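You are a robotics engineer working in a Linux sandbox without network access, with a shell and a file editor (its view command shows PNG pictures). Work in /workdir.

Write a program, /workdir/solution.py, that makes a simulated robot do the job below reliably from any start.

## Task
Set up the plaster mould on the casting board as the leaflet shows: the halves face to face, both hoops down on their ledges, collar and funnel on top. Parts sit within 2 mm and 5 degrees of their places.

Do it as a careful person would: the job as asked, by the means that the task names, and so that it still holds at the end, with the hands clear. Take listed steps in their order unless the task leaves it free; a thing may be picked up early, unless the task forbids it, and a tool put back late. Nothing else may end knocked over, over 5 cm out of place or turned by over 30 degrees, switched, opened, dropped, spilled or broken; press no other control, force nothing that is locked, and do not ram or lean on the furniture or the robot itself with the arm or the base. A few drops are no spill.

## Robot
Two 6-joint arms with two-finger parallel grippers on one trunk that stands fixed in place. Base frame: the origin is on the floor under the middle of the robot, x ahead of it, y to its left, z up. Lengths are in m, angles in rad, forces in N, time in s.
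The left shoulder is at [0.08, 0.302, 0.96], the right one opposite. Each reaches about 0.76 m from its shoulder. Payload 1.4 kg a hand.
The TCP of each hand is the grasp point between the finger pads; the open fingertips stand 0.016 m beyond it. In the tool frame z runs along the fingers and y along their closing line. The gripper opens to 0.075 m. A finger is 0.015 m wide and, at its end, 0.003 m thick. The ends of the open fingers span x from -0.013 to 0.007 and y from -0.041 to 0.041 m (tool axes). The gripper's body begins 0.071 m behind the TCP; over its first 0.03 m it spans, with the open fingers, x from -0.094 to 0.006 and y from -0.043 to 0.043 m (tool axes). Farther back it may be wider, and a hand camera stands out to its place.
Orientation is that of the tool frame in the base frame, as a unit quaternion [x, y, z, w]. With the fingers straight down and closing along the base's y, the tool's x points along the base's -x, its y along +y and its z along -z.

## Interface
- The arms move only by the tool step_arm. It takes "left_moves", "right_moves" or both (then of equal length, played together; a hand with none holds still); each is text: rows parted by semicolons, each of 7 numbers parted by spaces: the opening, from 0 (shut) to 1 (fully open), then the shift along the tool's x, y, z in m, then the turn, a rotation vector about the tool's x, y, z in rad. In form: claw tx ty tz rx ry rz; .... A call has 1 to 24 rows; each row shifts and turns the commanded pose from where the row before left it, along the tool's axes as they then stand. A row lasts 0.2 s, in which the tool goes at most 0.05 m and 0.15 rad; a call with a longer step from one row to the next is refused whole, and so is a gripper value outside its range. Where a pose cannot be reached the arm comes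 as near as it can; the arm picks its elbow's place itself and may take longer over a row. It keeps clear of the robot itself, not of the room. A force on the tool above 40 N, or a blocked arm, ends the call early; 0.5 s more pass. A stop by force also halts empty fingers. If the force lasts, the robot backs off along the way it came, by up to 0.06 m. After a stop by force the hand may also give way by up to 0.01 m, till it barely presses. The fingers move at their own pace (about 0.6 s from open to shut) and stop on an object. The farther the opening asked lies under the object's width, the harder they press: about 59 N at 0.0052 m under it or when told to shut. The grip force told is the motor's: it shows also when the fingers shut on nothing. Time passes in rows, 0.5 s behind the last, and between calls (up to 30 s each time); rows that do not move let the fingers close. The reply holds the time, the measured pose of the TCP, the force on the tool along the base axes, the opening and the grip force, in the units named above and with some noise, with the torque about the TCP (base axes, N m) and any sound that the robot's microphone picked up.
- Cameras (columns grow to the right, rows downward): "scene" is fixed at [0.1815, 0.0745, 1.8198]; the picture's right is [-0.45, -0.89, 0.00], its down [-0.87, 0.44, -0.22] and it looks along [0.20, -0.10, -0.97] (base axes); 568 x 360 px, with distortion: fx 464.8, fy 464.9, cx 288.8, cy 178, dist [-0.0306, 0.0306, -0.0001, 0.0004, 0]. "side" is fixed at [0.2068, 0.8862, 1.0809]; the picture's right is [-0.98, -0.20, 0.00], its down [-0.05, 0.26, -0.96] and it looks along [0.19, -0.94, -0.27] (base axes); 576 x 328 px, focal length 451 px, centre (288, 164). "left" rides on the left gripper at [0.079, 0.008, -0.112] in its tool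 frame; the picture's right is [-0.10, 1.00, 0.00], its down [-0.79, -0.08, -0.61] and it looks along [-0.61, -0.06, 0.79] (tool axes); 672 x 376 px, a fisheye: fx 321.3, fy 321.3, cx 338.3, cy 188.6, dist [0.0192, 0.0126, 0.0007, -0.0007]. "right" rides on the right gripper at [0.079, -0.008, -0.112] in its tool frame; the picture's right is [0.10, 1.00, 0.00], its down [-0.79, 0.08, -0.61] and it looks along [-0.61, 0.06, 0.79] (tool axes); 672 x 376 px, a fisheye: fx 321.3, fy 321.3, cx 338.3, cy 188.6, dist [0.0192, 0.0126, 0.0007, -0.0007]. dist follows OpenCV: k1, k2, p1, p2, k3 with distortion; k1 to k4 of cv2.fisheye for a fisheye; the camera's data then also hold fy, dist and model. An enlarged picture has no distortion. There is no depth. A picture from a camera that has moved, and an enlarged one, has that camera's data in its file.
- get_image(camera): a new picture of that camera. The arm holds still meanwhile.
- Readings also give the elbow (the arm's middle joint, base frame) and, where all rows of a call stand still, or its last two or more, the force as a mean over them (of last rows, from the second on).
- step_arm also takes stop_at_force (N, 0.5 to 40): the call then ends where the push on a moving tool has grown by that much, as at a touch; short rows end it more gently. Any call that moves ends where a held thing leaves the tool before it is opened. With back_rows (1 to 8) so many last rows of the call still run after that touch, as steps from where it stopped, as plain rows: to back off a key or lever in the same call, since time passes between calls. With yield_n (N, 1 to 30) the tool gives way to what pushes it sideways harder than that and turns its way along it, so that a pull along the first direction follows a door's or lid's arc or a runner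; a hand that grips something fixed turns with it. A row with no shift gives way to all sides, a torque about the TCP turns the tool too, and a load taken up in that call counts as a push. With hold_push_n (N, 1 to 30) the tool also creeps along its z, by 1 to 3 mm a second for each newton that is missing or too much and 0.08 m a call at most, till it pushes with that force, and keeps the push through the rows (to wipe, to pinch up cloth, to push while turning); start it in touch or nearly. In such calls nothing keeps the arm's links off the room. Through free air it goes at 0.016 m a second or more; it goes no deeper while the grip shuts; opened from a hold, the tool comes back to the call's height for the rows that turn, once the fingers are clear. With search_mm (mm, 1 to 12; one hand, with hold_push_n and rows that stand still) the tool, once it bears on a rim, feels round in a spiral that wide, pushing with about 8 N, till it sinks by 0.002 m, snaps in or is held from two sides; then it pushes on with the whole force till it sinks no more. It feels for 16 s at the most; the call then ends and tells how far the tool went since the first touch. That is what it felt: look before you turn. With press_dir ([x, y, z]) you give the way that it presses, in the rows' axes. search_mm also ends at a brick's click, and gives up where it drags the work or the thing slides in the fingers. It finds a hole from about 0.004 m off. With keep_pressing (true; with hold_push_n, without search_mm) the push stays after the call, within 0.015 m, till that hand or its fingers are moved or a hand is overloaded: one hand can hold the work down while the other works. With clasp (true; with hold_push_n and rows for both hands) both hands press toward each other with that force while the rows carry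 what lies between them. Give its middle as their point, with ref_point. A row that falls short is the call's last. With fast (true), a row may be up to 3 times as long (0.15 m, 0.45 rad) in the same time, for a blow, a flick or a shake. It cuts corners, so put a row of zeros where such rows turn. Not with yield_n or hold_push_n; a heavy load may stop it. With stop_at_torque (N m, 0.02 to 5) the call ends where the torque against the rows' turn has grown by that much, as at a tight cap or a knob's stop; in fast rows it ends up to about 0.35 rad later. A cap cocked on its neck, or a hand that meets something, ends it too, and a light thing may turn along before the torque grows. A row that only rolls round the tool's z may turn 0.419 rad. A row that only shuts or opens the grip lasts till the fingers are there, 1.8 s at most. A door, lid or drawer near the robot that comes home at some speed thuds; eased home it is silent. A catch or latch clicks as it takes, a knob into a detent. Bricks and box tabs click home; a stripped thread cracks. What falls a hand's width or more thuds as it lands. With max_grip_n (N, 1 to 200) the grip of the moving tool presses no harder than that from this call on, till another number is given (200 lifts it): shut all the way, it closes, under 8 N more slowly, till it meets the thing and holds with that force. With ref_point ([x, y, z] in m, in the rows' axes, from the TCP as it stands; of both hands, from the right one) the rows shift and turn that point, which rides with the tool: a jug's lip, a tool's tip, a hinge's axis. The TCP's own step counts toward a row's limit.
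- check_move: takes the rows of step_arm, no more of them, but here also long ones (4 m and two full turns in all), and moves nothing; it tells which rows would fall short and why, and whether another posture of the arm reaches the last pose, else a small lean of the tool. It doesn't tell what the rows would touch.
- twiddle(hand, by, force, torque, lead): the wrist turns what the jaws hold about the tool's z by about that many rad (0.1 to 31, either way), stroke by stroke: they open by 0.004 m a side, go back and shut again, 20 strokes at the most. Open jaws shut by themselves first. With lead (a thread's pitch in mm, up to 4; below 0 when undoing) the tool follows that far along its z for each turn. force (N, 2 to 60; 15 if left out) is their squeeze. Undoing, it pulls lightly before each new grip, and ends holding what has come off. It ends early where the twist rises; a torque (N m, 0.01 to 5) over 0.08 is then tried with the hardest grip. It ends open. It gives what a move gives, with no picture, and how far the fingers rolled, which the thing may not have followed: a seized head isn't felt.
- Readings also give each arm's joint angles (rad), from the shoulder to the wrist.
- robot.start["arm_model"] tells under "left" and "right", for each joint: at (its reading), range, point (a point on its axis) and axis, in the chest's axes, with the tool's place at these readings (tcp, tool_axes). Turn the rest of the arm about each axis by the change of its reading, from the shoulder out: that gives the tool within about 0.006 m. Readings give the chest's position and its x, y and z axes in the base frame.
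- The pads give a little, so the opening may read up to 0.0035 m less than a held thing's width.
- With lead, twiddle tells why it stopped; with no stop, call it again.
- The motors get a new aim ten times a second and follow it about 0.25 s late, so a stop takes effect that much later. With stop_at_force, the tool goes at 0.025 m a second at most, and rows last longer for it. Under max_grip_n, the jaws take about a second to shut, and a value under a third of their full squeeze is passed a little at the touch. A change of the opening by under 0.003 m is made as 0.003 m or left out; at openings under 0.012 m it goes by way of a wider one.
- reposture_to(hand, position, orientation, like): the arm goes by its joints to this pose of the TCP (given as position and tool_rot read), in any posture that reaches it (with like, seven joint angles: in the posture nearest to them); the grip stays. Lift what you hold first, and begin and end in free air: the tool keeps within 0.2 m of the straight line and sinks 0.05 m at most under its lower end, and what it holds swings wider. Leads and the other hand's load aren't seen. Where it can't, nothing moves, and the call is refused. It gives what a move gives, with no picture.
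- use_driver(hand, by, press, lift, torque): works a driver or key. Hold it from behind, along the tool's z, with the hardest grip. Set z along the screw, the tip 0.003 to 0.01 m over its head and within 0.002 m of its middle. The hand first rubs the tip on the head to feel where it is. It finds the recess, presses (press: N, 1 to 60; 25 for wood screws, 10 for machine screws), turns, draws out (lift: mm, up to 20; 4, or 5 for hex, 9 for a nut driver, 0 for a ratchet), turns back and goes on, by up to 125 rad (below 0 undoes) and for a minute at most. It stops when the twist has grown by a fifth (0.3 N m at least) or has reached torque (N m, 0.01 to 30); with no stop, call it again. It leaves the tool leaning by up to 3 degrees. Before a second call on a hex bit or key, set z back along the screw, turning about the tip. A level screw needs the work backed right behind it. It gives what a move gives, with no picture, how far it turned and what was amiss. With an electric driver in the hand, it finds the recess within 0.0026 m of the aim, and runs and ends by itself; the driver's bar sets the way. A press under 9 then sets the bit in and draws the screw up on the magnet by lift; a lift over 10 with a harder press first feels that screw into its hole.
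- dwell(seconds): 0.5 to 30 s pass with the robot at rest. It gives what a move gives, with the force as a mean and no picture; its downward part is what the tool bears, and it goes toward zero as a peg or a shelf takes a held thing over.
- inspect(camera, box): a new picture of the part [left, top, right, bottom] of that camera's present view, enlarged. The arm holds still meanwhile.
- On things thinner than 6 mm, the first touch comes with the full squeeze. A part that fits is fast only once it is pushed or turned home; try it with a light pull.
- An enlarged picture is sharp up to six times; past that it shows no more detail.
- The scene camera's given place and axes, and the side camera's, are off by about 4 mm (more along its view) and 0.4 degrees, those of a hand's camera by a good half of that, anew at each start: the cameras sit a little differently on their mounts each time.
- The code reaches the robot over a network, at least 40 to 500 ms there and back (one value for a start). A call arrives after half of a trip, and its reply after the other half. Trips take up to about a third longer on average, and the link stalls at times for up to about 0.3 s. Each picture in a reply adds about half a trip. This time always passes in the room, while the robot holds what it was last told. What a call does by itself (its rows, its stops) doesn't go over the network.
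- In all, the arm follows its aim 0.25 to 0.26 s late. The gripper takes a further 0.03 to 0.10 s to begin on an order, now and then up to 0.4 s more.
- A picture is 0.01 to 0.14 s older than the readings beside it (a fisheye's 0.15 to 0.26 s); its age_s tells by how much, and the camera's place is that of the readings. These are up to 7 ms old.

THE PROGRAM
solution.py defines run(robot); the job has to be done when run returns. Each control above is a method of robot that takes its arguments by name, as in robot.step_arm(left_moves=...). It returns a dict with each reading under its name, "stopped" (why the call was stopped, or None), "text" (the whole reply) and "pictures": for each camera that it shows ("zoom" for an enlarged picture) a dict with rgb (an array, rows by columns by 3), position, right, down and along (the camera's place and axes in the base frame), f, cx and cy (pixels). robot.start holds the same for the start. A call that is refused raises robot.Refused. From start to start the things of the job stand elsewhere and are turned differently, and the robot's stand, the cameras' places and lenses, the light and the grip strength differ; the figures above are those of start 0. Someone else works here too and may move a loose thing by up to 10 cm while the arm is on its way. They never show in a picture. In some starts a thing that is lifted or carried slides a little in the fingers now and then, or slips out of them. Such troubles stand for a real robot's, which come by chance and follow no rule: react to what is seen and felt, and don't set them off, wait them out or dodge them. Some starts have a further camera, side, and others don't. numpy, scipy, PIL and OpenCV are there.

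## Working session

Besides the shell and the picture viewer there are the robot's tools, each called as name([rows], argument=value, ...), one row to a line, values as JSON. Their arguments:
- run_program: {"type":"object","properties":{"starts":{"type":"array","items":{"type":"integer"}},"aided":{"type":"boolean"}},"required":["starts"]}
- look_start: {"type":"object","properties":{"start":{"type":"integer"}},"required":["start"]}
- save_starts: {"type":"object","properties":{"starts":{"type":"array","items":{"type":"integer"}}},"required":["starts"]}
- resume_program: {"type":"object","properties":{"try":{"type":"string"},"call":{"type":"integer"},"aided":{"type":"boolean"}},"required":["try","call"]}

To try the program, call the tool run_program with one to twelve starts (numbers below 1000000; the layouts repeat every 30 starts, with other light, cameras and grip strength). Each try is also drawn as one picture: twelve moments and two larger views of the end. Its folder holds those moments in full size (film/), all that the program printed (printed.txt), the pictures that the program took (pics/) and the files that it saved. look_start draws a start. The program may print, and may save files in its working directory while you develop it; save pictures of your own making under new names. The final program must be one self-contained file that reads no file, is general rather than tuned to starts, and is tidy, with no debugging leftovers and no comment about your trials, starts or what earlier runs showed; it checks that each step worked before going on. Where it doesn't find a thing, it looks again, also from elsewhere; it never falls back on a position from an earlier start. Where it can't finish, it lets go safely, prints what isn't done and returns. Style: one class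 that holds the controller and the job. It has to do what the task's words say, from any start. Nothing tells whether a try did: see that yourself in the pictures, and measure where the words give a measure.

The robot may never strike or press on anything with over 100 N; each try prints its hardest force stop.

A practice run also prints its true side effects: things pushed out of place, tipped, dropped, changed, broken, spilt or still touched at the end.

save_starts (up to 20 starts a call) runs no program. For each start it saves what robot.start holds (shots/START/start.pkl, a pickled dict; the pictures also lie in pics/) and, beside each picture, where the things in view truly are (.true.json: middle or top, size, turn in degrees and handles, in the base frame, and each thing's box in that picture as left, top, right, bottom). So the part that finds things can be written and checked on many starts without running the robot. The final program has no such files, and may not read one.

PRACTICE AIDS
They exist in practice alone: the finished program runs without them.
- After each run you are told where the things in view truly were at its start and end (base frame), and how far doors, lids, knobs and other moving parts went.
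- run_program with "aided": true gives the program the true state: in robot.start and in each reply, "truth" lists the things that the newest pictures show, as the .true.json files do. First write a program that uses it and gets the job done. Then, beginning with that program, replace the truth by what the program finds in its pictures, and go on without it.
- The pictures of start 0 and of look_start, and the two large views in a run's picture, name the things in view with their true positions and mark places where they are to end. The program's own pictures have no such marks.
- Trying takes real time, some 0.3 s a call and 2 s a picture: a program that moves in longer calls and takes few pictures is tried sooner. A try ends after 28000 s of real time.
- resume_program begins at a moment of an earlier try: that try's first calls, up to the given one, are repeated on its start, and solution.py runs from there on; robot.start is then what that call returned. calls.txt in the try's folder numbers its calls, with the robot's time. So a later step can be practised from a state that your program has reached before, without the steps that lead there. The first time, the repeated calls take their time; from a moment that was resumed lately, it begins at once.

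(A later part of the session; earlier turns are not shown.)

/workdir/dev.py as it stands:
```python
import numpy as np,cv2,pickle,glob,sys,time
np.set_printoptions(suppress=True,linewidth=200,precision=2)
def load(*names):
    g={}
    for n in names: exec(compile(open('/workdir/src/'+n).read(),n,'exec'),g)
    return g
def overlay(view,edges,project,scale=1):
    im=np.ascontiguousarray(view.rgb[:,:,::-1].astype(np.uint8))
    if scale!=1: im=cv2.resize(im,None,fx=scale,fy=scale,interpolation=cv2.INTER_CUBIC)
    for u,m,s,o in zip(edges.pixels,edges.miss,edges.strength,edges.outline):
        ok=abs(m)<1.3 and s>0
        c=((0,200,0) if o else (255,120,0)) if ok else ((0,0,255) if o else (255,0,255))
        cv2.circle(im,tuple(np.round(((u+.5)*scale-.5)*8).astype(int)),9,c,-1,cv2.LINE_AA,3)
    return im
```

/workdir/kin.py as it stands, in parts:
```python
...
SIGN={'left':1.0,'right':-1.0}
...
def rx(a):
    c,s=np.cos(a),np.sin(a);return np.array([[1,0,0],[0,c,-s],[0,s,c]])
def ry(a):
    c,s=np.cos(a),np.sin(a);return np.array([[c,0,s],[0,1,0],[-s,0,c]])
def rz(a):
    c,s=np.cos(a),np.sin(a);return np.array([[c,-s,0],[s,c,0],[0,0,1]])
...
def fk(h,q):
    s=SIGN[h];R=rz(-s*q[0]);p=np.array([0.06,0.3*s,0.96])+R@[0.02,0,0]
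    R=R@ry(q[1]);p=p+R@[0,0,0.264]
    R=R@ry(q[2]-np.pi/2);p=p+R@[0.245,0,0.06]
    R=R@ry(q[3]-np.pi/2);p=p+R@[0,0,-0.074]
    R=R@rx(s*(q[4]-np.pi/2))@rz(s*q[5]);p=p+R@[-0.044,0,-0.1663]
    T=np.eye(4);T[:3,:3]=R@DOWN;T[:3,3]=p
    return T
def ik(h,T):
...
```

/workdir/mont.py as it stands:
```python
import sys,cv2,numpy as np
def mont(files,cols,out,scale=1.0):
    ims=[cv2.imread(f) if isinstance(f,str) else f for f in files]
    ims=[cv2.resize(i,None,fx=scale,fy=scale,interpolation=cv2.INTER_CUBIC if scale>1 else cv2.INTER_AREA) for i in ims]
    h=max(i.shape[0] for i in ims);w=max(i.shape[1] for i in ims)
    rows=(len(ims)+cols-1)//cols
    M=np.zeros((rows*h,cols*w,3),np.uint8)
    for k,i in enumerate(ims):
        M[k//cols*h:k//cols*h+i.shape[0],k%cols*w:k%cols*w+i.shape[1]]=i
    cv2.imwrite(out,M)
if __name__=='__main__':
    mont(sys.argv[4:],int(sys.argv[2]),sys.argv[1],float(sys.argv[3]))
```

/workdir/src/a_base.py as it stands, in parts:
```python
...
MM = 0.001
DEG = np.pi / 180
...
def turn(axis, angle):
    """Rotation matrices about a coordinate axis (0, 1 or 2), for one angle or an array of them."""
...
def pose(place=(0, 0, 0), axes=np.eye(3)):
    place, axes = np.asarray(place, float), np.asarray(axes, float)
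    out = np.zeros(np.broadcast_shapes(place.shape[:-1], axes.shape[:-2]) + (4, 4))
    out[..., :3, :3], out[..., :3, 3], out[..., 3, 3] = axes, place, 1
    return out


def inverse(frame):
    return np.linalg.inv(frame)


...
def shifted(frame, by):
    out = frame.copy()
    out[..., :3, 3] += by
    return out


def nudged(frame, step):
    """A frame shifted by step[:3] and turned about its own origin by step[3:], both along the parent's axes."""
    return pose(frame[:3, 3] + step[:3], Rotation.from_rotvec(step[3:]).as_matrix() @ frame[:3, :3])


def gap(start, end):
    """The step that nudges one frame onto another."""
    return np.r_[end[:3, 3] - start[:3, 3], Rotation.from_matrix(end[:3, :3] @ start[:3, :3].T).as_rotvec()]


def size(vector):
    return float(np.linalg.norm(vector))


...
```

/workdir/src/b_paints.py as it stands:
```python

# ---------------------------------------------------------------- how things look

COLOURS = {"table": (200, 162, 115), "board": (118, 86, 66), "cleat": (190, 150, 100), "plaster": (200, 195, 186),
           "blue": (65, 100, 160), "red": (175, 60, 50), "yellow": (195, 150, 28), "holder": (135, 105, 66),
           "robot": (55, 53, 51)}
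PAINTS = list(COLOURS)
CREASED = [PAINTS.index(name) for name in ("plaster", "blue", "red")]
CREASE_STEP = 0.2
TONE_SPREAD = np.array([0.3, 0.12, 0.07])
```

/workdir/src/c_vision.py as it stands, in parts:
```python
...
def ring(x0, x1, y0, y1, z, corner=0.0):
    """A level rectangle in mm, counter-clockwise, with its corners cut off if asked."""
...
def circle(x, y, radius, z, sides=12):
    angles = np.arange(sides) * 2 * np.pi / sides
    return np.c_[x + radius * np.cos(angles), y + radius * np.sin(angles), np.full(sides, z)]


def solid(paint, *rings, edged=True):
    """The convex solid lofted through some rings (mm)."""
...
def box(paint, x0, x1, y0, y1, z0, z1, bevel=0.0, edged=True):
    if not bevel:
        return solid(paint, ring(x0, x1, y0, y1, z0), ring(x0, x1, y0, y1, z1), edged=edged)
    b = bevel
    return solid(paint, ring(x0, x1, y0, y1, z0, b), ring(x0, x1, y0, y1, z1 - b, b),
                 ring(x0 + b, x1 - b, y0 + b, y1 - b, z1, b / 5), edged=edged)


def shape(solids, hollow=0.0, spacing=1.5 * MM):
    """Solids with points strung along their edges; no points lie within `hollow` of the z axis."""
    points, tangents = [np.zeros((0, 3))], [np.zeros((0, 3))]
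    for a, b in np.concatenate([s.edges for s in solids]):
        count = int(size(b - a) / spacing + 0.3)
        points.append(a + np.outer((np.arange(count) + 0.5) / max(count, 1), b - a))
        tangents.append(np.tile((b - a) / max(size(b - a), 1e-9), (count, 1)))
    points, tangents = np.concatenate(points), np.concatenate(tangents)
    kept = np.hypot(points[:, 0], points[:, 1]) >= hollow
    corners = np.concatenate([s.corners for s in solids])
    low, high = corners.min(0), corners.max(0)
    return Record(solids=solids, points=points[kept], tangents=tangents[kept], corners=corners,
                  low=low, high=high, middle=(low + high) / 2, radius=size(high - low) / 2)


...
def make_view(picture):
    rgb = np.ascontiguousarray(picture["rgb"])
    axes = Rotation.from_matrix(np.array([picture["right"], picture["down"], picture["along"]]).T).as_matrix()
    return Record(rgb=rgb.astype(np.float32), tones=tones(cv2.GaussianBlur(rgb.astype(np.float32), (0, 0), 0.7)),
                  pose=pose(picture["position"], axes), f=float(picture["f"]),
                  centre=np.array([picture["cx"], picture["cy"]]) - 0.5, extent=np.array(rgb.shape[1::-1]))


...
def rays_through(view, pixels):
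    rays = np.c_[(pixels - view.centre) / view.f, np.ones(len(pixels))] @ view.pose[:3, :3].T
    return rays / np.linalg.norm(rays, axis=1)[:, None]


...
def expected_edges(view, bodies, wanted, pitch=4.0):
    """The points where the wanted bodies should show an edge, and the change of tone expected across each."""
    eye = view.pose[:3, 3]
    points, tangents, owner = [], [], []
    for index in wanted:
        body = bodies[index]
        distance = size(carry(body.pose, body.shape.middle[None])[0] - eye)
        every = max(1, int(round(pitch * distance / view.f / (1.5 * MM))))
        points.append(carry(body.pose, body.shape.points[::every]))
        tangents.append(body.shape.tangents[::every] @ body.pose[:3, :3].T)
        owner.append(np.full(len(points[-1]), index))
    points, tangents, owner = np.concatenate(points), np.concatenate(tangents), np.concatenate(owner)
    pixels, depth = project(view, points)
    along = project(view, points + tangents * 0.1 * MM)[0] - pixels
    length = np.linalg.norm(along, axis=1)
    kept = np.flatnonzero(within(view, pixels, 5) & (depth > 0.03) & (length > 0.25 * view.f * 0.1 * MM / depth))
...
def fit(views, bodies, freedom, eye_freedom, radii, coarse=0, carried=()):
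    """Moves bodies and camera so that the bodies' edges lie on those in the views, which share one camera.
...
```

run_program(starts=[9,17,23,29], aided=true)

```text
start 9: the program ran to its end; ended at 155 s after 64 calls; force stops 0; side effects: none; picture: runs/009_start9/film.png
truly, at the start (base frame, m): casting board middle [0.396, 0.02, 0.763], turned -1.0 degrees; plaster mould foot middle [0.383, 0.23, 0.763], turned 103.0 degrees; plaster mould half middle [0.548, -0.075, 0.793], turned 117.0 degrees; plaster mould half middle [0.477, -0.21, 0.793], turned 109.0 degrees; blue mould hoop middle [0.524, 0.178, 0.757], turned -54.0 degrees; red mould hoop middle [0.565, 0.326, 0.757], turned 44.0 degrees; plaster mould collar middle [0.365, -0.197, 0.76], turned 17.0 degrees; yellow funnel middle [0.366, -0.1, 0.781], turned -114.0 degrees; funnel holder middle [0.366, -0.1, 0.76], turned -114.0 degrees
truly, at the end (base frame, m): casting board middle [0.396, 0.02, 0.763], turned -1.0 degrees; plaster mould foot middle [0.383, 0.23, 0.763], turned 103.0 degrees; plaster mould half middle [0.548, -0.075, 0.793], turned 117.0 degrees; plaster mould half middle [0.477, -0.21, 0.793], turned 109.0 degrees; blue mould hoop middle [0.524, 0.178, 0.757], turned -54.0 degrees; red mould hoop middle [0.565, 0.326, 0.757], turned 44.0 degrees; plaster mould collar middle [0.365, -0.197, 0.76], turned 17.0 degrees; yellow funnel middle [0.366, -0.1, 0.781], turned -114.0 degrees

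start 17: the program ran to its end; ended at 214 s after 89 calls; force stops 0; side effects: none; picture: runs/009_start17/film.png
truly, at the start (base frame, m): casting board middle [0.375, 0.048, 0.763], turned -109.0 degrees; plaster mould foot middle [0.277, 0.257, 0.763], turned -97.0 degrees; plaster mould half middle [0.482, -0.092, 0.793], turned -167.0 degrees; plaster mould half middle [0.381, -0.172, 0.793], turned -81.0 degrees; blue mould hoop middle [0.367, 0.229, 0.757], turned -86.0 degrees; red mould hoop middle [0.482, 0.314, 0.757], turned -164.0 degrees; plaster mould collar middle [0.25, -0.009, 0.76], turned -88.0 degrees; yellow funnel middle [0.277, -0.12, 0.781], turned -78.0 degrees; funnel holder middle [0.277, -0.12, 0.76], turned -78.0 degrees; plaster mould leaflet middle [0.704, 0.061, 0.883], turned -75.0 degrees
truly, at the end (base frame, m): casting board middle [0.375, 0.048, 0.763], turned -109.0 degrees; plaster mould foot middle [0.277, 0.257, 0.763], turned -97.0 degrees; plaster mould half middle [0.482, -0.092, 0.793], turned -167.0 degrees; plaster mould half middle [0.381, -0.172, 0.793], turned -81.0 degrees; blue mould hoop middle [0.367, 0.229, 0.757], turned -86.0 degrees; red mould hoop middle [0.482, 0.314, 0.757], turned -164.0 degrees; plaster mould collar middle [0.25, -0.009, 0.76], turned -88.0 degrees; yellow funnel middle [0.277, -0.12, 0.781], turned -78.0 degrees; brass thumb nut middle [0.52, 0.567, 0.757], turned 90.0 degrees

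start 23: the program ran to its end; ended at 103 s after 47 calls; force stops 0; side effects: none; picture: runs/009_start23/film.png
truly, at the start (base frame, m): casting board middle [0.425, -0.027, 0.763], turned -98.0 degrees; plaster mould foot middle [0.312, 0.147, 0.763], turned -109.0 degrees; plaster mould half middle [0.299, -0.004, 0.793], turned -159.0 degrees; plaster mould half middle [0.48, -0.206, 0.793], turned -156.0 degrees; blue mould hoop middle [0.412, 0.13, 0.757], turned -76.0 degrees; red mould hoop middle [0.513, 0.161, 0.757], turned -102.0 degrees; plaster mould collar middle [0.377, -0.262, 0.76], turned 82.0 degrees; yellow funnel middle [0.295, -0.161, 0.781], turned -89.0 degrees; funnel holder middle [0.295, -0.161, 0.76], turned -89.0 degrees; plaster mould leaflet middle [0.701, -0.056, 0.883], turned -92.0 degrees
truly, at the end (base frame, m): casting board middle [0.425, -0.027, 0.763], turned -98.0 degrees; plaster mould foot middle [0.312, 0.147, 0.763], turned -109.0 degrees; plaster mould half middle [0.299, -0.004, 0.793], turned -159.0 degrees; plaster mould half middle [0.48, -0.206, 0.793], turned -156.0 degrees; blue mould hoop middle [0.412, 0.13, 0.757], turned -76.0 degrees; red mould hoop middle [0.513, 0.161, 0.757], turned -102.0 degrees; plaster mould collar middle [0.377, -0.262, 0.76], turned 82.0 degrees; yellow funnel middle [0.295, -0.161, 0.781], turned -89.0 degrees

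start 29: the program ran to its end; ended at 205 s after 86 calls; force stops 0; side effects: none; picture: runs/009_start29/film.png
truly, at the start (base frame, m): casting board middle [0.389, 0.044, 0.763], turned -124.0 degrees; plaster mould foot middle [0.439, 0.336, 0.763], turned 113.0 degrees; plaster mould half middle [0.516, -0.11, 0.793], turned -91.0 degrees; plaster mould half middle [0.491, -0.208, 0.793], turned 97.0 degrees; blue mould hoop middle [0.466, 0.216, 0.757], turned -91.0 degrees; red mould hoop middle [0.552, 0.096, 0.757], turned -93.0 degrees; plaster mould collar middle [0.387, -0.207, 0.76], turned 145.0 degrees; yellow funnel middle [0.41, -0.11, 0.781], turned -106.0 degrees; funnel holder middle [0.41, -0.11, 0.76], turned -106.0 degrees
truly, at the end (base frame, m): casting board middle [0.389, 0.044, 0.763], turned -124.0 degrees; plaster mould foot middle [0.439, 0.336, 0.763], turned 113.0 degrees; plaster mould half middle [0.516, -0.11, 0.793], turned -91.0 degrees; plaster mould half middle [0.491, -0.208, 0.793], turned 97.0 degrees; blue mould hoop middle [0.466, 0.216, 0.757], turned -91.0 degrees; red mould hoop middle [0.552, 0.096, 0.757], turned -93.0 degrees; plaster mould collar middle [0.387, -0.207, 0.76], turned 145.0 degrees; yellow funnel middle [0.41, -0.11, 0.781], turned -106.0 degrees
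```

```bash
cd /workdir; cat > /tmp/m.py <<'E'
import sys;sys.path.insert(0,'/workdir')
from dev import *
import kin
globals().update(load('a_base.py','b_paints.py','c_vision.py'))
np.set_printoptions(precision=4)
for h in ('left','right'):
    M=[];ims=[]
    for s in range(30):
        d=pickle.load(open(f'shots/{s}/start.pkl','rb'));p=d['pictures'][h];m=d['arm_model'][h]
        T=pose(np.array(m['tcp'])+[0,0,.96],np.array(m['tool_axes']).T)
        M.append(inverse(T)@make_view(p).pose);ims.append(p['rgb'])
    M=np.array(M);print(h,M.mean(0)[:3],M.std(0)[:3,3],M.std(0)[:3,:3].max());Mm=M.mean(0)
    print(Rotation.from_matrix(Mm[:3,:3]).as_rotvec())
    # mean darkness
    A=np.median(np.array([i.astype(float).max(2) for i in ims]),0)
    cv2.imwrite(f'/tmp/med_{h}.png',np.median(np.array(ims),0).astype(np.uint8)[:,:,::-1])
    dark=np.array([i.max(2)<90 for i in ims]).mean(0)
    ims=np.array(ims).astype(float);sd=np.percentile(ims.max(3),75,axis=0);cv2.imwrite(f'/tmp/p_{h}.png',sd.astype(np.uint8))
E
python3 /tmp/m.py; ls runs/009*/ | grep -c pkl; grep -h '>>' runs/009*/printed.txt | cut -c1-150| head; python3 mont.py /tmp/a.png 4 0.7 runs/009_start{9,17,23,29}/scene.png runs/009_start{9,17,23,29}/v000_left.png runs/009_start17/v02[0-3]_right.png
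```

```text
left [[-0.0974 -0.787  -0.6092  0.0794]
 [ 0.9952 -0.077  -0.0596  0.0078]
 [ 0.     -0.6121  0.7908 -0.1119]] [0.0009 0.0007 0.0002] 0.0009616118435397818
[-0.4964 -0.5474  1.6015]
right [[ 0.0976 -0.787  -0.6091  0.0795]
 [ 0.9952  0.0772  0.0597 -0.0078]
 [ 0.     -0.6121  0.7908 -0.1111]] [0.0006 0.0007 0.0001] 0.0009479821398664773
[-0.5335 -0.4837  1.4153]
112
```

View /tmp/a.png

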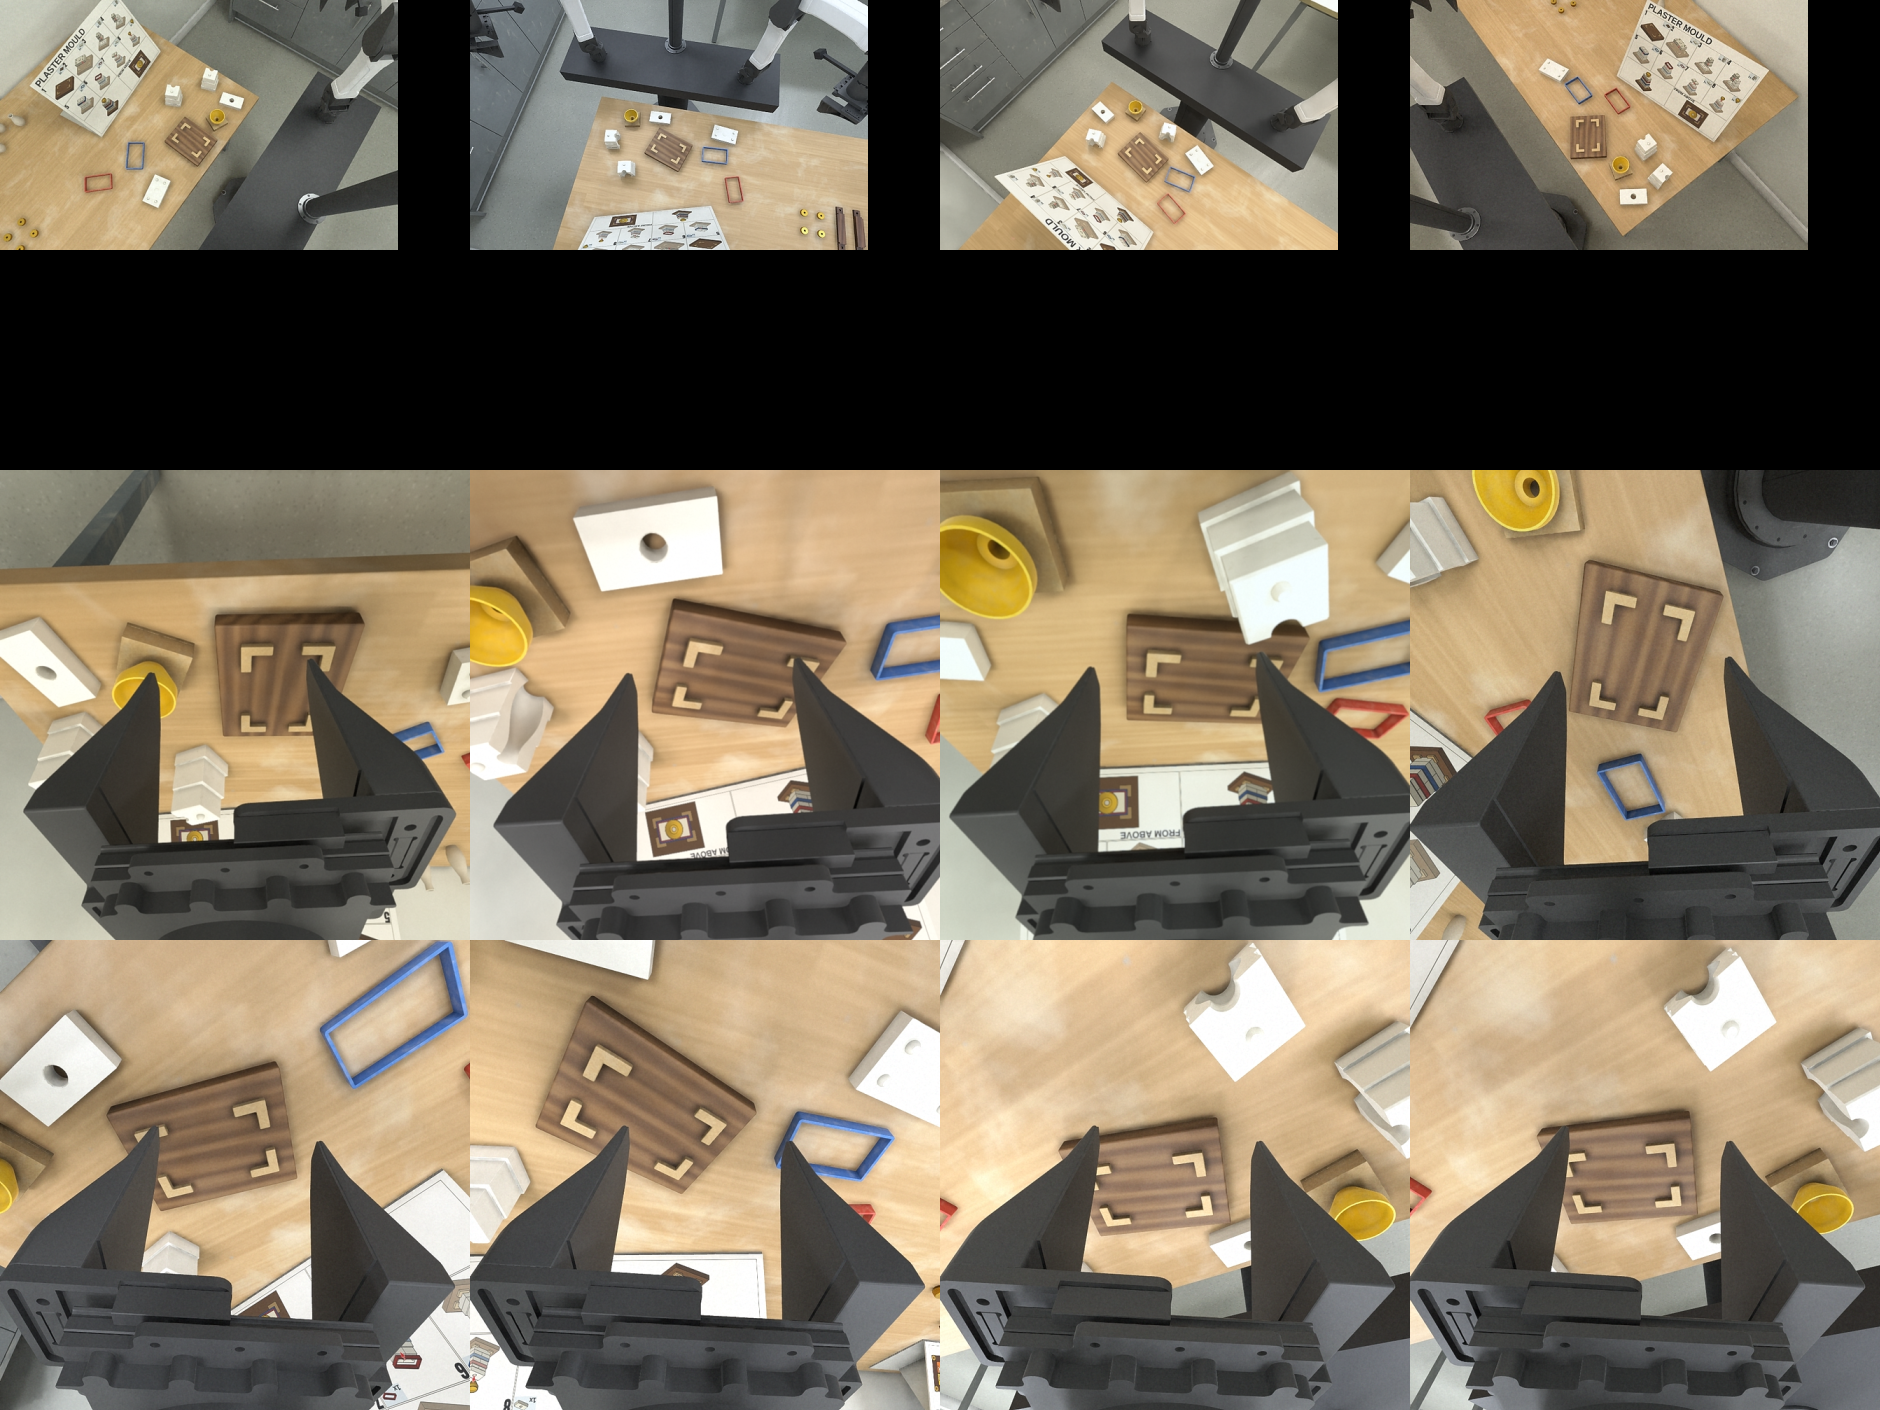

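```bash
cd /workdir; cat > src/d_shapes.py <<'E'


# ---------------------------------------------------------------- the kit (mm; origins at the middle of the underside)

def board_shape():
    solids = [box("board", -75, 75, -60, 60, 2.8, 20, 0.9)]
    for sx in (1, -1):
        for sy in (1, -1):
            for (x0, x1), (y0, y1) in (((49.3, 58), (12.5, 39)), ((30.5, 58), (30.3, 39))):
                solids.append(box("cleat", *sorted((sx * x0, sx * x1)), *sorted((sy * y0, sy * y1)), 19, 26, 0.35))
    return shape(solids)


def key(x, y, z):
    return solid("plaster", circle(x, y, 5, z), circle(x, y, 4.6, z + 2), circle(x, y, 2.6, z + 6))


def half_shape():
    """The parting face looks along -x; the other three sides step in at two ledges."""
    def level(inset, z):
        return ring(-24, 24 - inset, inset - 29, 29 - inset, z)
    form = shape([solid("plaster", level(0, 0.4), level(0, 17.7)),
                  solid("plaster", level(3.1, 17.7), level(3.1, 50.4), level(4.7, 52)),
                  solid("plaster", level(6.1, 52), level(6.1, 78.4), level(7.7, 80)), key(4, 0, 80)])
    whole = (form.points[:, 0] > -23.9 * MM) | (np.abs(form.points[:, 1]) > 13 * MM)
    form.points, form.tangents = form.points[whole], form.tangents[whole]
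    return form


def hoop_shape(paint, x, y, wall=2.85, top=13.8):
    form = shape([box(paint, -x, x, y - wall, y, 0.1, top), box(paint, -x, x, -y, wall - y, 0.1, top),
                  box(paint, x - wall, x, -y, y, 0.1, top), box(paint, -x, wall - x, -y, y, 0.1, top)])
    sharp = (np.abs(form.points[:, 0]) < (x - 1.5) * MM) | (np.abs(form.points[:, 1]) < (y - 1.5) * MM)
    form.points, form.tangents = form.points[sharp], form.tangents[sharp]
    return form


def funnel_shape():
    return shape([solid("yellow", circle(0, 0, 12.9, 14, 32), circle(0, 0, 25.7, 35.6, 32), circle(0, 0, 25.9, 48, 32)),
                  solid("yellow", circle(0, 0, 6, 0, 16), circle(0, 0, 8, 14, 16))])


SHAPES = {"board": board_shape(), "half": half_shape(), "funnel": funnel_shape(),
          "foot": shape([box("plaster", -48, 48, -29, 29, 1.7, 20)]
                        + [key(x, y, 20) for x in (-32, 32) for y in (-14, 14)]),
          "collar": shape([box("plaster", -42, 42, -23, 23, 0.7, 20)]),
          "blue": hoop_shape("blue", 48.5, 29.55), "red": hoop_shape("red", 45.5, 26.5),
          "holder": shape([box("holder", -30, 30, -30, 30, 0, 21)])}
E
python3 - <<'E'
s=open('/workdir/src/c_vision.py').read()
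s=s.replace("def shape(solids, hollow=0.0, spacing=1.5 * MM):\n    \"\"\"Solids with points strung along their edges; no points lie within `hollow` of the z axis.\"\"\"","def shape(solids):\n    \"\"\"Solids with points strung along their edges.\"\"\"")
s=s.replace("size(b - a) / spacing","size(b - a) / EDGE_SPACING").replace("/ view.f / (1.5 * MM)","/ view.f / EDGE_SPACING")
s=s.replace("    kept = np.hypot(points[:, 0], points[:, 1]) >= hollow\n","").replace("points=points[kept], tangents=tangents[kept], corners","points=points, tangents=tangents, corners")
open('/workdir/src/c_vision.py','w').write(s)
s=open('/workdir/src/b_paints.py').read()
s=s.replace('"table": (200, 162, 115), "board": (118, 86, 66), "cleat": (190, 150, 100), "plaster": (200, 195, 186)','"table": (180, 148, 106), "board": (104, 79, 59), "cleat": (190, 160, 116), "plaster": (200, 191, 175)')
s=s.replace('"blue": (65, 100, 160), "red": (175, 60, 50), "yellow": (195, 150, 28), "holder": (135, 105, 66)','"blue": (76, 98, 143), "red": (178, 76, 62), "yellow": (170, 128, 30), "holder": (110, 88, 58)')
s+="EDGE_SPACING = 1.5 * MM\n"
open('/workdir/src/b_paints.py','w').write(s)
E
cat > cal_arm.py <<'E'
from dev import *
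from mont import mont
import kin
globals().update(load('a_base.py','b_paints.py','c_vision.py','d_shapes.py'))
L=pickle.load(open('layouts.pkl','rb'))
KIND={'casting board':'board','plaster mould foot':'foot','plaster mould half':'half','blue mould hoop':'blue','red mould hoop':'red','plaster mould collar':'collar','yellow funnel':'funnel','funnel holder':'holder'}
def world(s):
    return [Record(kind=KIND[t['name']],shape=SHAPES[KIND[t['name']]],pose=pose([*t['centre'][:2],t['foot_top_z'][0]],turn(2,t['yaw']*DEG))) for t in L[s%30] if t['name'] in KIND]
def fingers(T,opening=37.5):
    s=[]
    for k in (1,-1):
        Y=lambda a,b:sorted((k*a,k*b))
        s.append(solid('robot',ring(-96,9,*Y(opening-2,opening+32),-75),ring(-16,9,*Y(opening-2,opening+6),19)))
    s.append(box('robot',-96,10,-70,70,-110,-68))
    return Record(shape=shape(s),pose=T)
def read_pose(r,h): return pose(r[h+'_position'],Rotation.from_quat(r[h+'_tool_rot']).as_matrix())
if __name__=='__main__':
  D={}
  for s in (9,17,23,29):
    B=world(s);n=len(B);data=[]
    for f in sorted(glob.glob(f'runs/009_start{s}/v*.pkl')):
        p,cmd,r=pickle.load(open(f,'rb'));h=f[:-4].split('_')[-1];v=make_view(p)
        data.append(Record(v=v,h=h,r=r,cmd=cmd[h],T=read_pose(r,h),eye=v.pose,f=f))
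    for h in ('left','right'):
        M=np.array([inverse(d.T)@d.eye for d in data if d.h==h])
        if len(M): print(s,h,len(M),'f',[d.v.f for d in data if d.h==h][0],'mount',M.mean(0)[:3,3]*1e3,M.std(0)[:3,3]*1e3)
    for it in range(4):
        acc={i:[] for i in range(n)}
        for d in data:
            BB=B+[fingers(d.v.pose@inverse(d.eye)@d.T)]
            res=fit([d.v],BB,{i:np.diag([.5*MM,.5*MM,0,0,0,.4*DEG])*(1 if it<3 else .1) for i in range(n)},np.diag([8*MM]*3+[3*DEG]*3),[9,5,3] if it==0 else [3],coarse=0 if it else 70,carried=[n])
            d.v.pose=res.eye;d.sup=sum(b.support*b.count for b in res.bodies.values())/sum(b.count for b in res.bodies.values());d.cov=res.eye_covariance
            for i,b in res.bodies.items():
                if b.count>60 and b.support>.6: acc[i].append(gap(B[i].pose,b.pose))
        for i in acc:
            if acc[i]: B[i].pose=nudged(B[i].pose,np.mean(acc[i],0)*1.3)
    print('support',np.round([d.sup for d in data],2))
    D[s]=[dict(h=d.h,q=np.delete(d.r[d.h+'_joint angles'],2),read=d.eye,true=d.v.pose,T=d.T,cmd=d.cmd,sup=d.sup,cov=d.cov) for d in data]
  pickle.dump(D,open('armdata.pkl','wb'))
E
python3 cal_arm.py; python3 - <<'E'
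import pickle
for s in range(0,30,3):
    d=pickle.load(open(f'/workdir/shots/{s}/start.pkl','rb'))
    print(s,[(p['f'],p['cx'],p['cy'],list(p['dist'])[:2]) for k,p in d['pictures'].items() if k in('left','right')])
E
```

```text
9 left 8 f 449.7 mount [  79.24    7.14 -111.47] [1.04 0.57 0.27]
9 right 16 f 449.7 mount [  79.8    -7.51 -111.01] [0.75 0.54 0.19]
support [0.85 0.75 0.62 0.73 0.81 0.9  0.86 0.85 0.89 0.94 0.83 0.87 0.84 0.61 0.84 0.82 0.87 0.87 0.76 0.8  0.9  0.93 0.88 0.87]
17 left 16 f 449.7 mount [  79.81    7.36 -112.04] [0.73 0.59 0.28]
17 right 16 f 449.7 mount [  79.59   -7.25 -111.11] [0.55 0.54 0.23]
support [0.89 0.96 0.9  0.88 0.91 0.93 0.95 0.93 0.94 0.9  0.87 0.87 0.97 0.91 0.88 0.85 0.8  0.91 0.93 0.95 0.89 0.96 0.81 0.84 0.86 0.95 0.94 0.95 0.86 0.9  0.84 0.88]
23 left 8 f 449.7 mount [  78.95    7.98 -112.07] [0.42 0.74 0.16]
23 right 8 f 449.7 mount [  79.65   -7.78 -111.24] [0.35 0.8  0.1 ]
support [0.83 0.76 0.96 0.98 0.97 0.92 0.89 0.87 0.91 0.95 0.94 0.95 0.78 0.82 0.85 0.87]
29 left 16 f 449.7 mount [  79.84    7.71 -112.  ] [0.46 0.63 0.12]
29 right 16 f 449.7 mount [  79.03   -7.75 -111.27] [0.25 0.56 0.12]
support [0.89 0.9  0.93 0.94 0.95 0.92 0.88 0.87 0.97 0.94 0.94 0.94 0.96 0.91 0.88 0.89 0.81 0.93 0.94 0.92 0.96 0.95 0.74 0.74 0.95 0.81 0.85 0.9  0.85 0.77 0.86 0.86]
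0 [(321.3, 338.3, 188.6, [np.float64(0.0192), np.float64(0.0126)]), (321.3, 338.3, 188.6, [np.float64(0.0192), np.float64(0.0126)])]
3 [(321.3, 338.3, 188.6, [np.float64(0.0192), np.float64(0.0126)]), (321.3, 338.3, 188.6, [np.float64(0.0192), np.float64(0.0126)])]
6 [(321.3, 338.3, 188.6, [np.float64(0.0192), np.float64(0.0126)]), (321.3, 338.3, 188.6, [np.float64(0.0192), np.float64(0.0126)])]
9 [(321.3, 338.3, 188.6, [np.float64(0.0192), np.float64(0.0126)]), (321.3, 338.3, 188.6, [np.float64(0.0192), np.float64(0.0126)])]
12 [(321.3, 338.3, 188.6, [np.float64(0.0192), np.float64(0.0126)]), (321.3, 338.3, 188.6, [np.float64(0.0192), np.float64(0.0126)])]
15 [(321.3, 338.3, 188.6, [np.float64(0.0192), np.float64(0.0126)]), (321.3, 338.3, 188.6, [np.float64(0.0192), np.float64(0.0126)])]
18 [(321.3, 338.3, 188.6, [np.float64(0.0192), np.float64(0.0126)]), (321.3, 338.3, 188.6, [np.float64(0.0192), np.float64(0.0126)])]
21 [(321.3, 338.3, 188.6, [np.float64(0.0192), np.float64(0.0126)]), (321.3, 338.3, 188.6, [np.float64(0.0192), np.float64(0.0126)])]
24 [(321.3, 338.3, 188.6, [np.float64(0.0192), np.float64(0.0126)]), (321.3, 338.3, 188.6, [np.float64(0.0192), np.float64(0.0126)])]
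27 [(321.3, 338.3, 188.6, [np.float64(0.0192), np.float64(0.0126)]), (321.3, 338.3, 188.6, [np.float64(0.0192), np.float64(0.0126)])]
```

```bash
cd /workdir; cat > cal_arm2.py <<'E'
from dev import *
import kin
globals().update(load('a_base.py'))
from scipy.optimize import least_squares
D=pickle.load(open('armdata.pkl','rb'))
for d in D[17][:8]:
    M=inverse(d['T'])@d['read'];print(M[:3,3]*1e3,M[:3,:3].T@(d['T'][:3,:3].T@[0,0,1]),(kin.fk(d['h'],d['q'])[:3,3]-d['T'][:3,3])*1e3,gap(d['read'],d['true'])/[MM,MM,MM,DEG,DEG,DEG])
def grav(h,q):
    # gravity torque about each joint from lumped masses
    def pts(q):
        s=kin.SIGN[h];R=kin.rz(-s*q[0]);p=np.array([0.06,0.3*s,0.96])+R@[0.02,0,0];o=[]
        R=R@kin.ry(q[1]);o.append(p+R@[0,0,.132]);p=p+R@[0,0,.264]
        R=R@kin.ry(q[2]-np.pi/2);o.append(p+R@[.12,0,.05]);p=p+R@[.245,0,.06]
        R=R@kin.ry(q[3]-np.pi/2);o.append(p+R@[0.01,0,-.055]);p=p+R@[0,0,-.074]
        R=R@kin.rx(s*(q[4]-np.pi/2))@kin.rz(s*q[5]);o.append(p+R@[-.01,0,-.05])
        return np.array(o)[:,2]@[1.47,.98,.47,1.0]*9.81
    return np.array([-(pts(q+1e-5*e)-pts(q))/1e-5 for e in np.eye(6)])
for s in D:
  for h in ('left','right'):
    X=[d for d in D[s] if d['h']==h and d['sup']>.7]
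    if len(X)<12: continue
    for d in X:
        d['M']=inverse(d['T'])@d['read']
    Mm=np.mean([d['M'] for d in X],0);Mm[:3,:3]=Rotation.from_matrix(Mm[:3,:3]).as_matrix()
    for d in X:
        T=d['T'].copy();T[:3,:3]=d['read'][:3,:3]@Mm[:3,:3].T;d['qq']=kin.ik(h,T)[0];d['g']=grav(h,d['qq']);d['e']=kin.ik(h,d['cmd'])[0]-d['qq']
    for mode in ('off','off+g','off+g+sg','off+g+sg+bl','off+g+sg+bl+gain'):
        def res(x,pr=True):
            o=[]
            for d in X:
                dq=x[:6]*DEG+('g' in mode.split('+'))*x[6:12]*d['g']*1e-3+('sg' in mode)*x[24:30]*np.tanh(d['g']/.05)*1e-3+('bl' in mode)*x[30:36]*np.clip(d['e']/.004,-1,1)*1e-3+('gain' in mode)*x[36:42]*(d['qq']-[0,.7,1.3,1.2,1.57,0])*1e-3
                C=pose(x[12:15]*MM,Rotation.from_rotvec(x[15:18]*DEG).as_matrix())@kin.fk(h,d['qq']+dq)@nudged(Mm,x[18:24]*[MM,MM,MM,DEG,DEG,DEG])
                o.append(gap(C,d['true'])/[MM,MM,MM,.2*DEG,.2*DEG,.2*DEG])
            return np.r_[np.ravel(o),x/np.r_[[3]*6,[10]*6,[1]*3,[.1]*3,[4]*3,[.3]*3,[10]*18]] if pr else np.array(o)
        x=least_squares(res,np.zeros(42)).x;r=res(x,False)
        print(s,h,mode,'rms mm',r[:,:3].std(0),'deg',r[:,3:].std(0)*.2)
        if mode in('off+g','off+g+sg+bl+gain'): print('     off',x[:6],'g',x[6:12],'mount',x[18:24]);
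        if 'gain' in mode: print('     sg',x[24:30],'bl',x[30:36],'gain',x[36:])
E
python3 cal_arm2.py
```

```text
[  80.66    7.62 -112.  ] [ 0.01  0.77 -0.64] [ 0.01  0.16 -0.23] [ 8.7   5.73 -2.09  3.71  1.18 -1.08]
[  79.62    6.56 -111.89] [-0.01  0.45 -0.89] [-0.29 -0.03  0.43] [ 8.74  1.03  4.08  2.33  1.97 -1.64]
[  80.45    8.13 -111.77] [-0.02  0.49 -0.87] [-0.13  0.06  0.06] [ 9.86  2.32 -5.88  3.    1.64 -1.26]
[  80.52    7.92 -111.58] [ 0.02  0.46 -0.89] [-0.01 -0.38 -0.31] [ 8.24  0.11 -6.24  2.82  1.62 -1.53]
[  79.93    6.7  -112.06] [-0.01  0.55 -0.83] [ 0.06 -0.15  0.25] [ 7.41  1.74  3.02  3.03  1.52 -1.32]
[  78.53    7.55 -112.29] [-0.01  0.51 -0.86] [-0.14 -0.29 -0.09] [ 8.36  4.48 -4.08  2.95  1.65 -1.22]
[  80.52    8.52 -112.35] [ 0.03  0.71 -0.7 ] [-0.17 -0.11  0.33] [ 9.8   4.96 -6.73  3.14  1.64 -1.22]
[  80.71    8.27 -112.  ] [-0.04  0.73 -0.68] [-0.28  0.14  0.04] [ 9.64  5.03 -6.9   3.38  1.7  -1.12]
9 right off rms mm [0.65 0.68 0.48] deg [0.15 0.16 0.18]
9 right off+g rms mm [0.71 0.71 0.45] deg [0.1  0.12 0.18]
     off [ 0.55  0.95 -0.38  0.4   3.06  1.18] g [-0.   -0.66  1.76 12.92  4.75 -0.42] mount [-2.51 -0.68 -2.6   0.14 -0.28  0.02]
9 right off+g+sg rms mm [0.76 0.69 0.41] deg [0.09 0.12 0.17]
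9 right off+g+sg+bl rms mm [0.56 0.39 0.31] deg [0.07 0.09 0.05]
9 right off+g+sg+bl+gain rms mm [0.54 0.39 0.31] deg [0.06 0.08 0.05]
     off [ 0.5   0.24 -0.24  0.98  3.04  1.16] g [ 0.    0.61 -1.03  6.65  0.99 -0.12] mount [-2.43 -0.88 -0.22  0.12 -0.16  0.02]
     sg [ 0.    0.15 -0.15  2.06  2.25 -2.36] bl [-2.8  -1.   -0.72 -0.26 -0.68 -1.12] gain [ 1.02 -1.37  1.4  -4.24 -1.25  0.42]
17 left off rms mm [0.58 1.17 0.38] deg [0.12 0.13 0.13]
17 left off+g rms mm [0.6  1.09 0.38] deg [0.1  0.08 0.13]
     off [-0.46  0.43 -1.39  2.62  1.28 -1.57] g [-0.   -0.17  4.33 11.01  3.27 -0.1 ] mount [-0.08 -3.34  1.29 -0.26  0.08  0.06]
17 left off+g+sg rms mm [0.62 1.06 0.42] deg [0.09 0.08 0.13]
17 left off+g+sg+bl rms mm [0.32 0.65 0.4 ] deg [0.09 0.08 0.06]
17 left off+g+sg+bl+gain rms mm [0.32 0.58 0.42] deg [0.09 0.08 0.07]
     off [-0.28  0.39 -1.43  2.73  1.32 -1.54] g [-0.    0.88  2.34  4.27 -0.29  0.19] mount [ 0.28 -3.14  0.18 -0.23  0.13  0.05]
     sg [ 0.    0.25 -0.91  2.28  1.23  3.75] bl [-3.05 -0.55  0.21 -0.08 -0.54 -1.03] gain [-2.81 -0.97  7.04  1.32 -1.89  0.13]
17 right off rms mm [0.86 0.75 0.84] deg [0.07 0.16 0.14]
17 right off+g rms mm [0.83 0.81 0.55] deg [0.08 0.13 0.14]
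     off [ 1.04 -1.09  0.02 -3.7   1.29  1.59] g [ 0.    1.36  0.93  5.79 11.44  0.1 ] mount [ 0.88 -0.84 -2.15  0.07  0.17  0.03]
17 right off+g+sg rms mm [0.83 0.84 0.52] deg [0.07 0.12 0.14]
17 right off+g+sg+bl rms mm [0.54 0.77 0.48] deg [0.08 0.1  0.07]
17 right off+g+sg+bl+gain rms mm [0.56 0.76 0.46] deg [0.08 0.08 0.09]
     off [ 0.81 -0.87  0.4  -4.    1.28  1.56] g [-0.    0.76  0.89  3.25  2.98  0.03] mount [ 0.97 -0.76 -3.15  0.05  0.26  0.02]
     sg [ 0.   -0.55  0.26  0.9   2.66  0.68] bl [-2.44 -0.38  0.42 -0.08 -0.79 -0.56] gain [  4.64  -0.5   -6.37 -10.6   -3.95   0.47]
29 left off rms mm [0.67 0.73 0.52] deg [0.14 0.15 0.15]
29 left off+g rms mm [0.69 0.74 0.57] deg [0.1  0.1  0.15]
     off [-0.29 -1.23  0.62 -1.78 -0.31 -0.16] g [-0.    1.33  3.05 10.17  2.26 -0.17] mount [-1.55  1.16  2.01 -0.04 -0.25 -0.01]
29 left off+g+sg rms mm [0.68 0.75 0.6 ] deg [0.09 0.1  0.14]
29 left off+g+sg+bl rms mm [0.53 0.39 0.45] deg [0.07 0.06 0.03]
29 left off+g+sg+bl+gain rms mm [0.49 0.38 0.42] deg [0.06 0.06 0.03]
     off [-0.34 -1.39  0.63 -1.64 -0.24 -0.05] g [-0.    2.03  1.65  2.74  1.17 -0.03] mount [-1.33  1.18  2.3   0.04 -0.23 -0.01]
     sg [-0.   -0.89  0.4   1.03  0.57 -0.56] bl [-2.75 -1.17 -0.23 -2.39 -0.78 -0.73] gain [ 4.96  0.81  4.2  -1.57  1.1   0.01]
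29 right off rms mm [0.71 0.7  0.83] deg [0.14 0.13 0.19]
29 right off+g rms mm [0.66 0.73 0.65] deg [0.13 0.1  0.18]
     off [-0.35 -0.29 -1.28 -0.93 -0.45 -4.2 ] g [ 0.    1.02  5.02 11.35  7.72  0.32] mount [-2.49 -3.69  4.44 -0.08 -0.17  0.  ]
29 right off+g+sg rms mm [0.64 0.75 0.64] deg [0.11 0.11 0.18]
29 right off+g+sg+bl rms mm [0.42 0.51 0.55] deg [0.1  0.09 0.07]
29 right off+g+sg+bl+gain rms mm [0.39 0.49 0.54] deg [0.1  0.08 0.07]
     off [-0.19 -0.65 -0.45 -1.14 -0.43 -4.13] g [0.   2.14 1.86 3.12 1.32 0.03] mount [-2.34 -3.56  2.45 -0.09 -0.08  0.  ]
     sg [ 0.   -0.41 -0.29  0.57  2.56  0.51] bl [-3.54 -1.27 -1.68 -0.19 -1.01 -0.37] gain [-0.16 -3.25  2.13 -5.5   0.1  -0.42]
```

```bash
cd /workdir; cat > cal_fing.py <<'E'
from dev import *
from mont import mont
globals().update(load('a_base.py','b_paints.py','c_vision.py'))
import matplotlib;matplotlib.use('Agg');import matplotlib.pyplot as plt
MT={'left':pose([.0794,.0078,-.1119],Rotation.from_rotvec([-0.4964,-0.5474,1.6015]).as_matrix()),'right':pose([.0795,-.0078,-.1111],Rotation.from_rotvec([-0.5335,-0.4837,1.4153]).as_matrix())}
EST={(9,'right'):[-2.43,-.88,-1],(17,'left'):[.2,-3.2,.5],(17,'right'):[.9,-.76,-2.8],(29,'left'):[-1.4,1.2,2.2],(29,'right'):[-2.4,-3.6,3]}
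fig,ax=plt.subplots(1,3,figsize=(18,7))
for (s,h),e in EST.items():
    P=[pickle.load(open(f,'rb'))[0] for f in sorted(glob.glob(f'runs/009_start{s}/v*_{h}.pkl'))]
    g=np.percentile([p['rgb'].max(2) for p in P],80,axis=0);v=make_view(P[0]);v.pose=shifted(MT[h],np.array(e)*MM)
    m=(g<135).astype(np.uint8);c=max(cv2.findContours(m,cv2.RETR_EXTERNAL,cv2.CHAIN_APPROX_NONE)[0],key=len)[:,0].astype(float)
    R=rays_through(v,c);o=v.pose[:3,3]
    for sg in (1,-1):
        t=(sg*.0375-o[1])/R[:,1];X=(o+t[:,None]*R)*1e3;k=(t>0);ax[0].plot(X[k,0],X[k,2],'.',ms=1,c='rb'[sg>0])
    t=(.006-o[0])/R[:,0];X=(o+t[:,None]*R)*1e3;k=t>0;ax[1].plot(X[k,1]*(1 if h=='left' else -1),X[k,2],'.',ms=1)
    t=(-.071-o[2])/R[:,2];X=(o+t[:,None]*R)*1e3;k=t>0;ax[2].plot(X[k,1]*(1 if h=='left' else -1),X[k,0],'.',ms=1)
ax[0].set_xlim(-100,20);ax[0].set_ylim(-90,25);ax[1].set_xlim(-80,80);ax[1].set_ylim(-100,25);ax[2].set_xlim(-100,100);ax[2].set_ylim(-100,60)
for a in ax: a.grid(True,which='both');a.minorticks_on()
plt.tight_layout();plt.savefig('/tmp/a.png',dpi=90)
E
python3 cal_fing.py
```

```text
Traceback (most recent call last):
  File "/workdir/cal_fing.py", line 4, in <module>
    import matplotlib;matplotlib.use('Agg');import matplotlib.pyplot as plt
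    ^^^^^^^^^^^^^^^^^
ModuleNotFoundError: No module named 'matplotlib'
```

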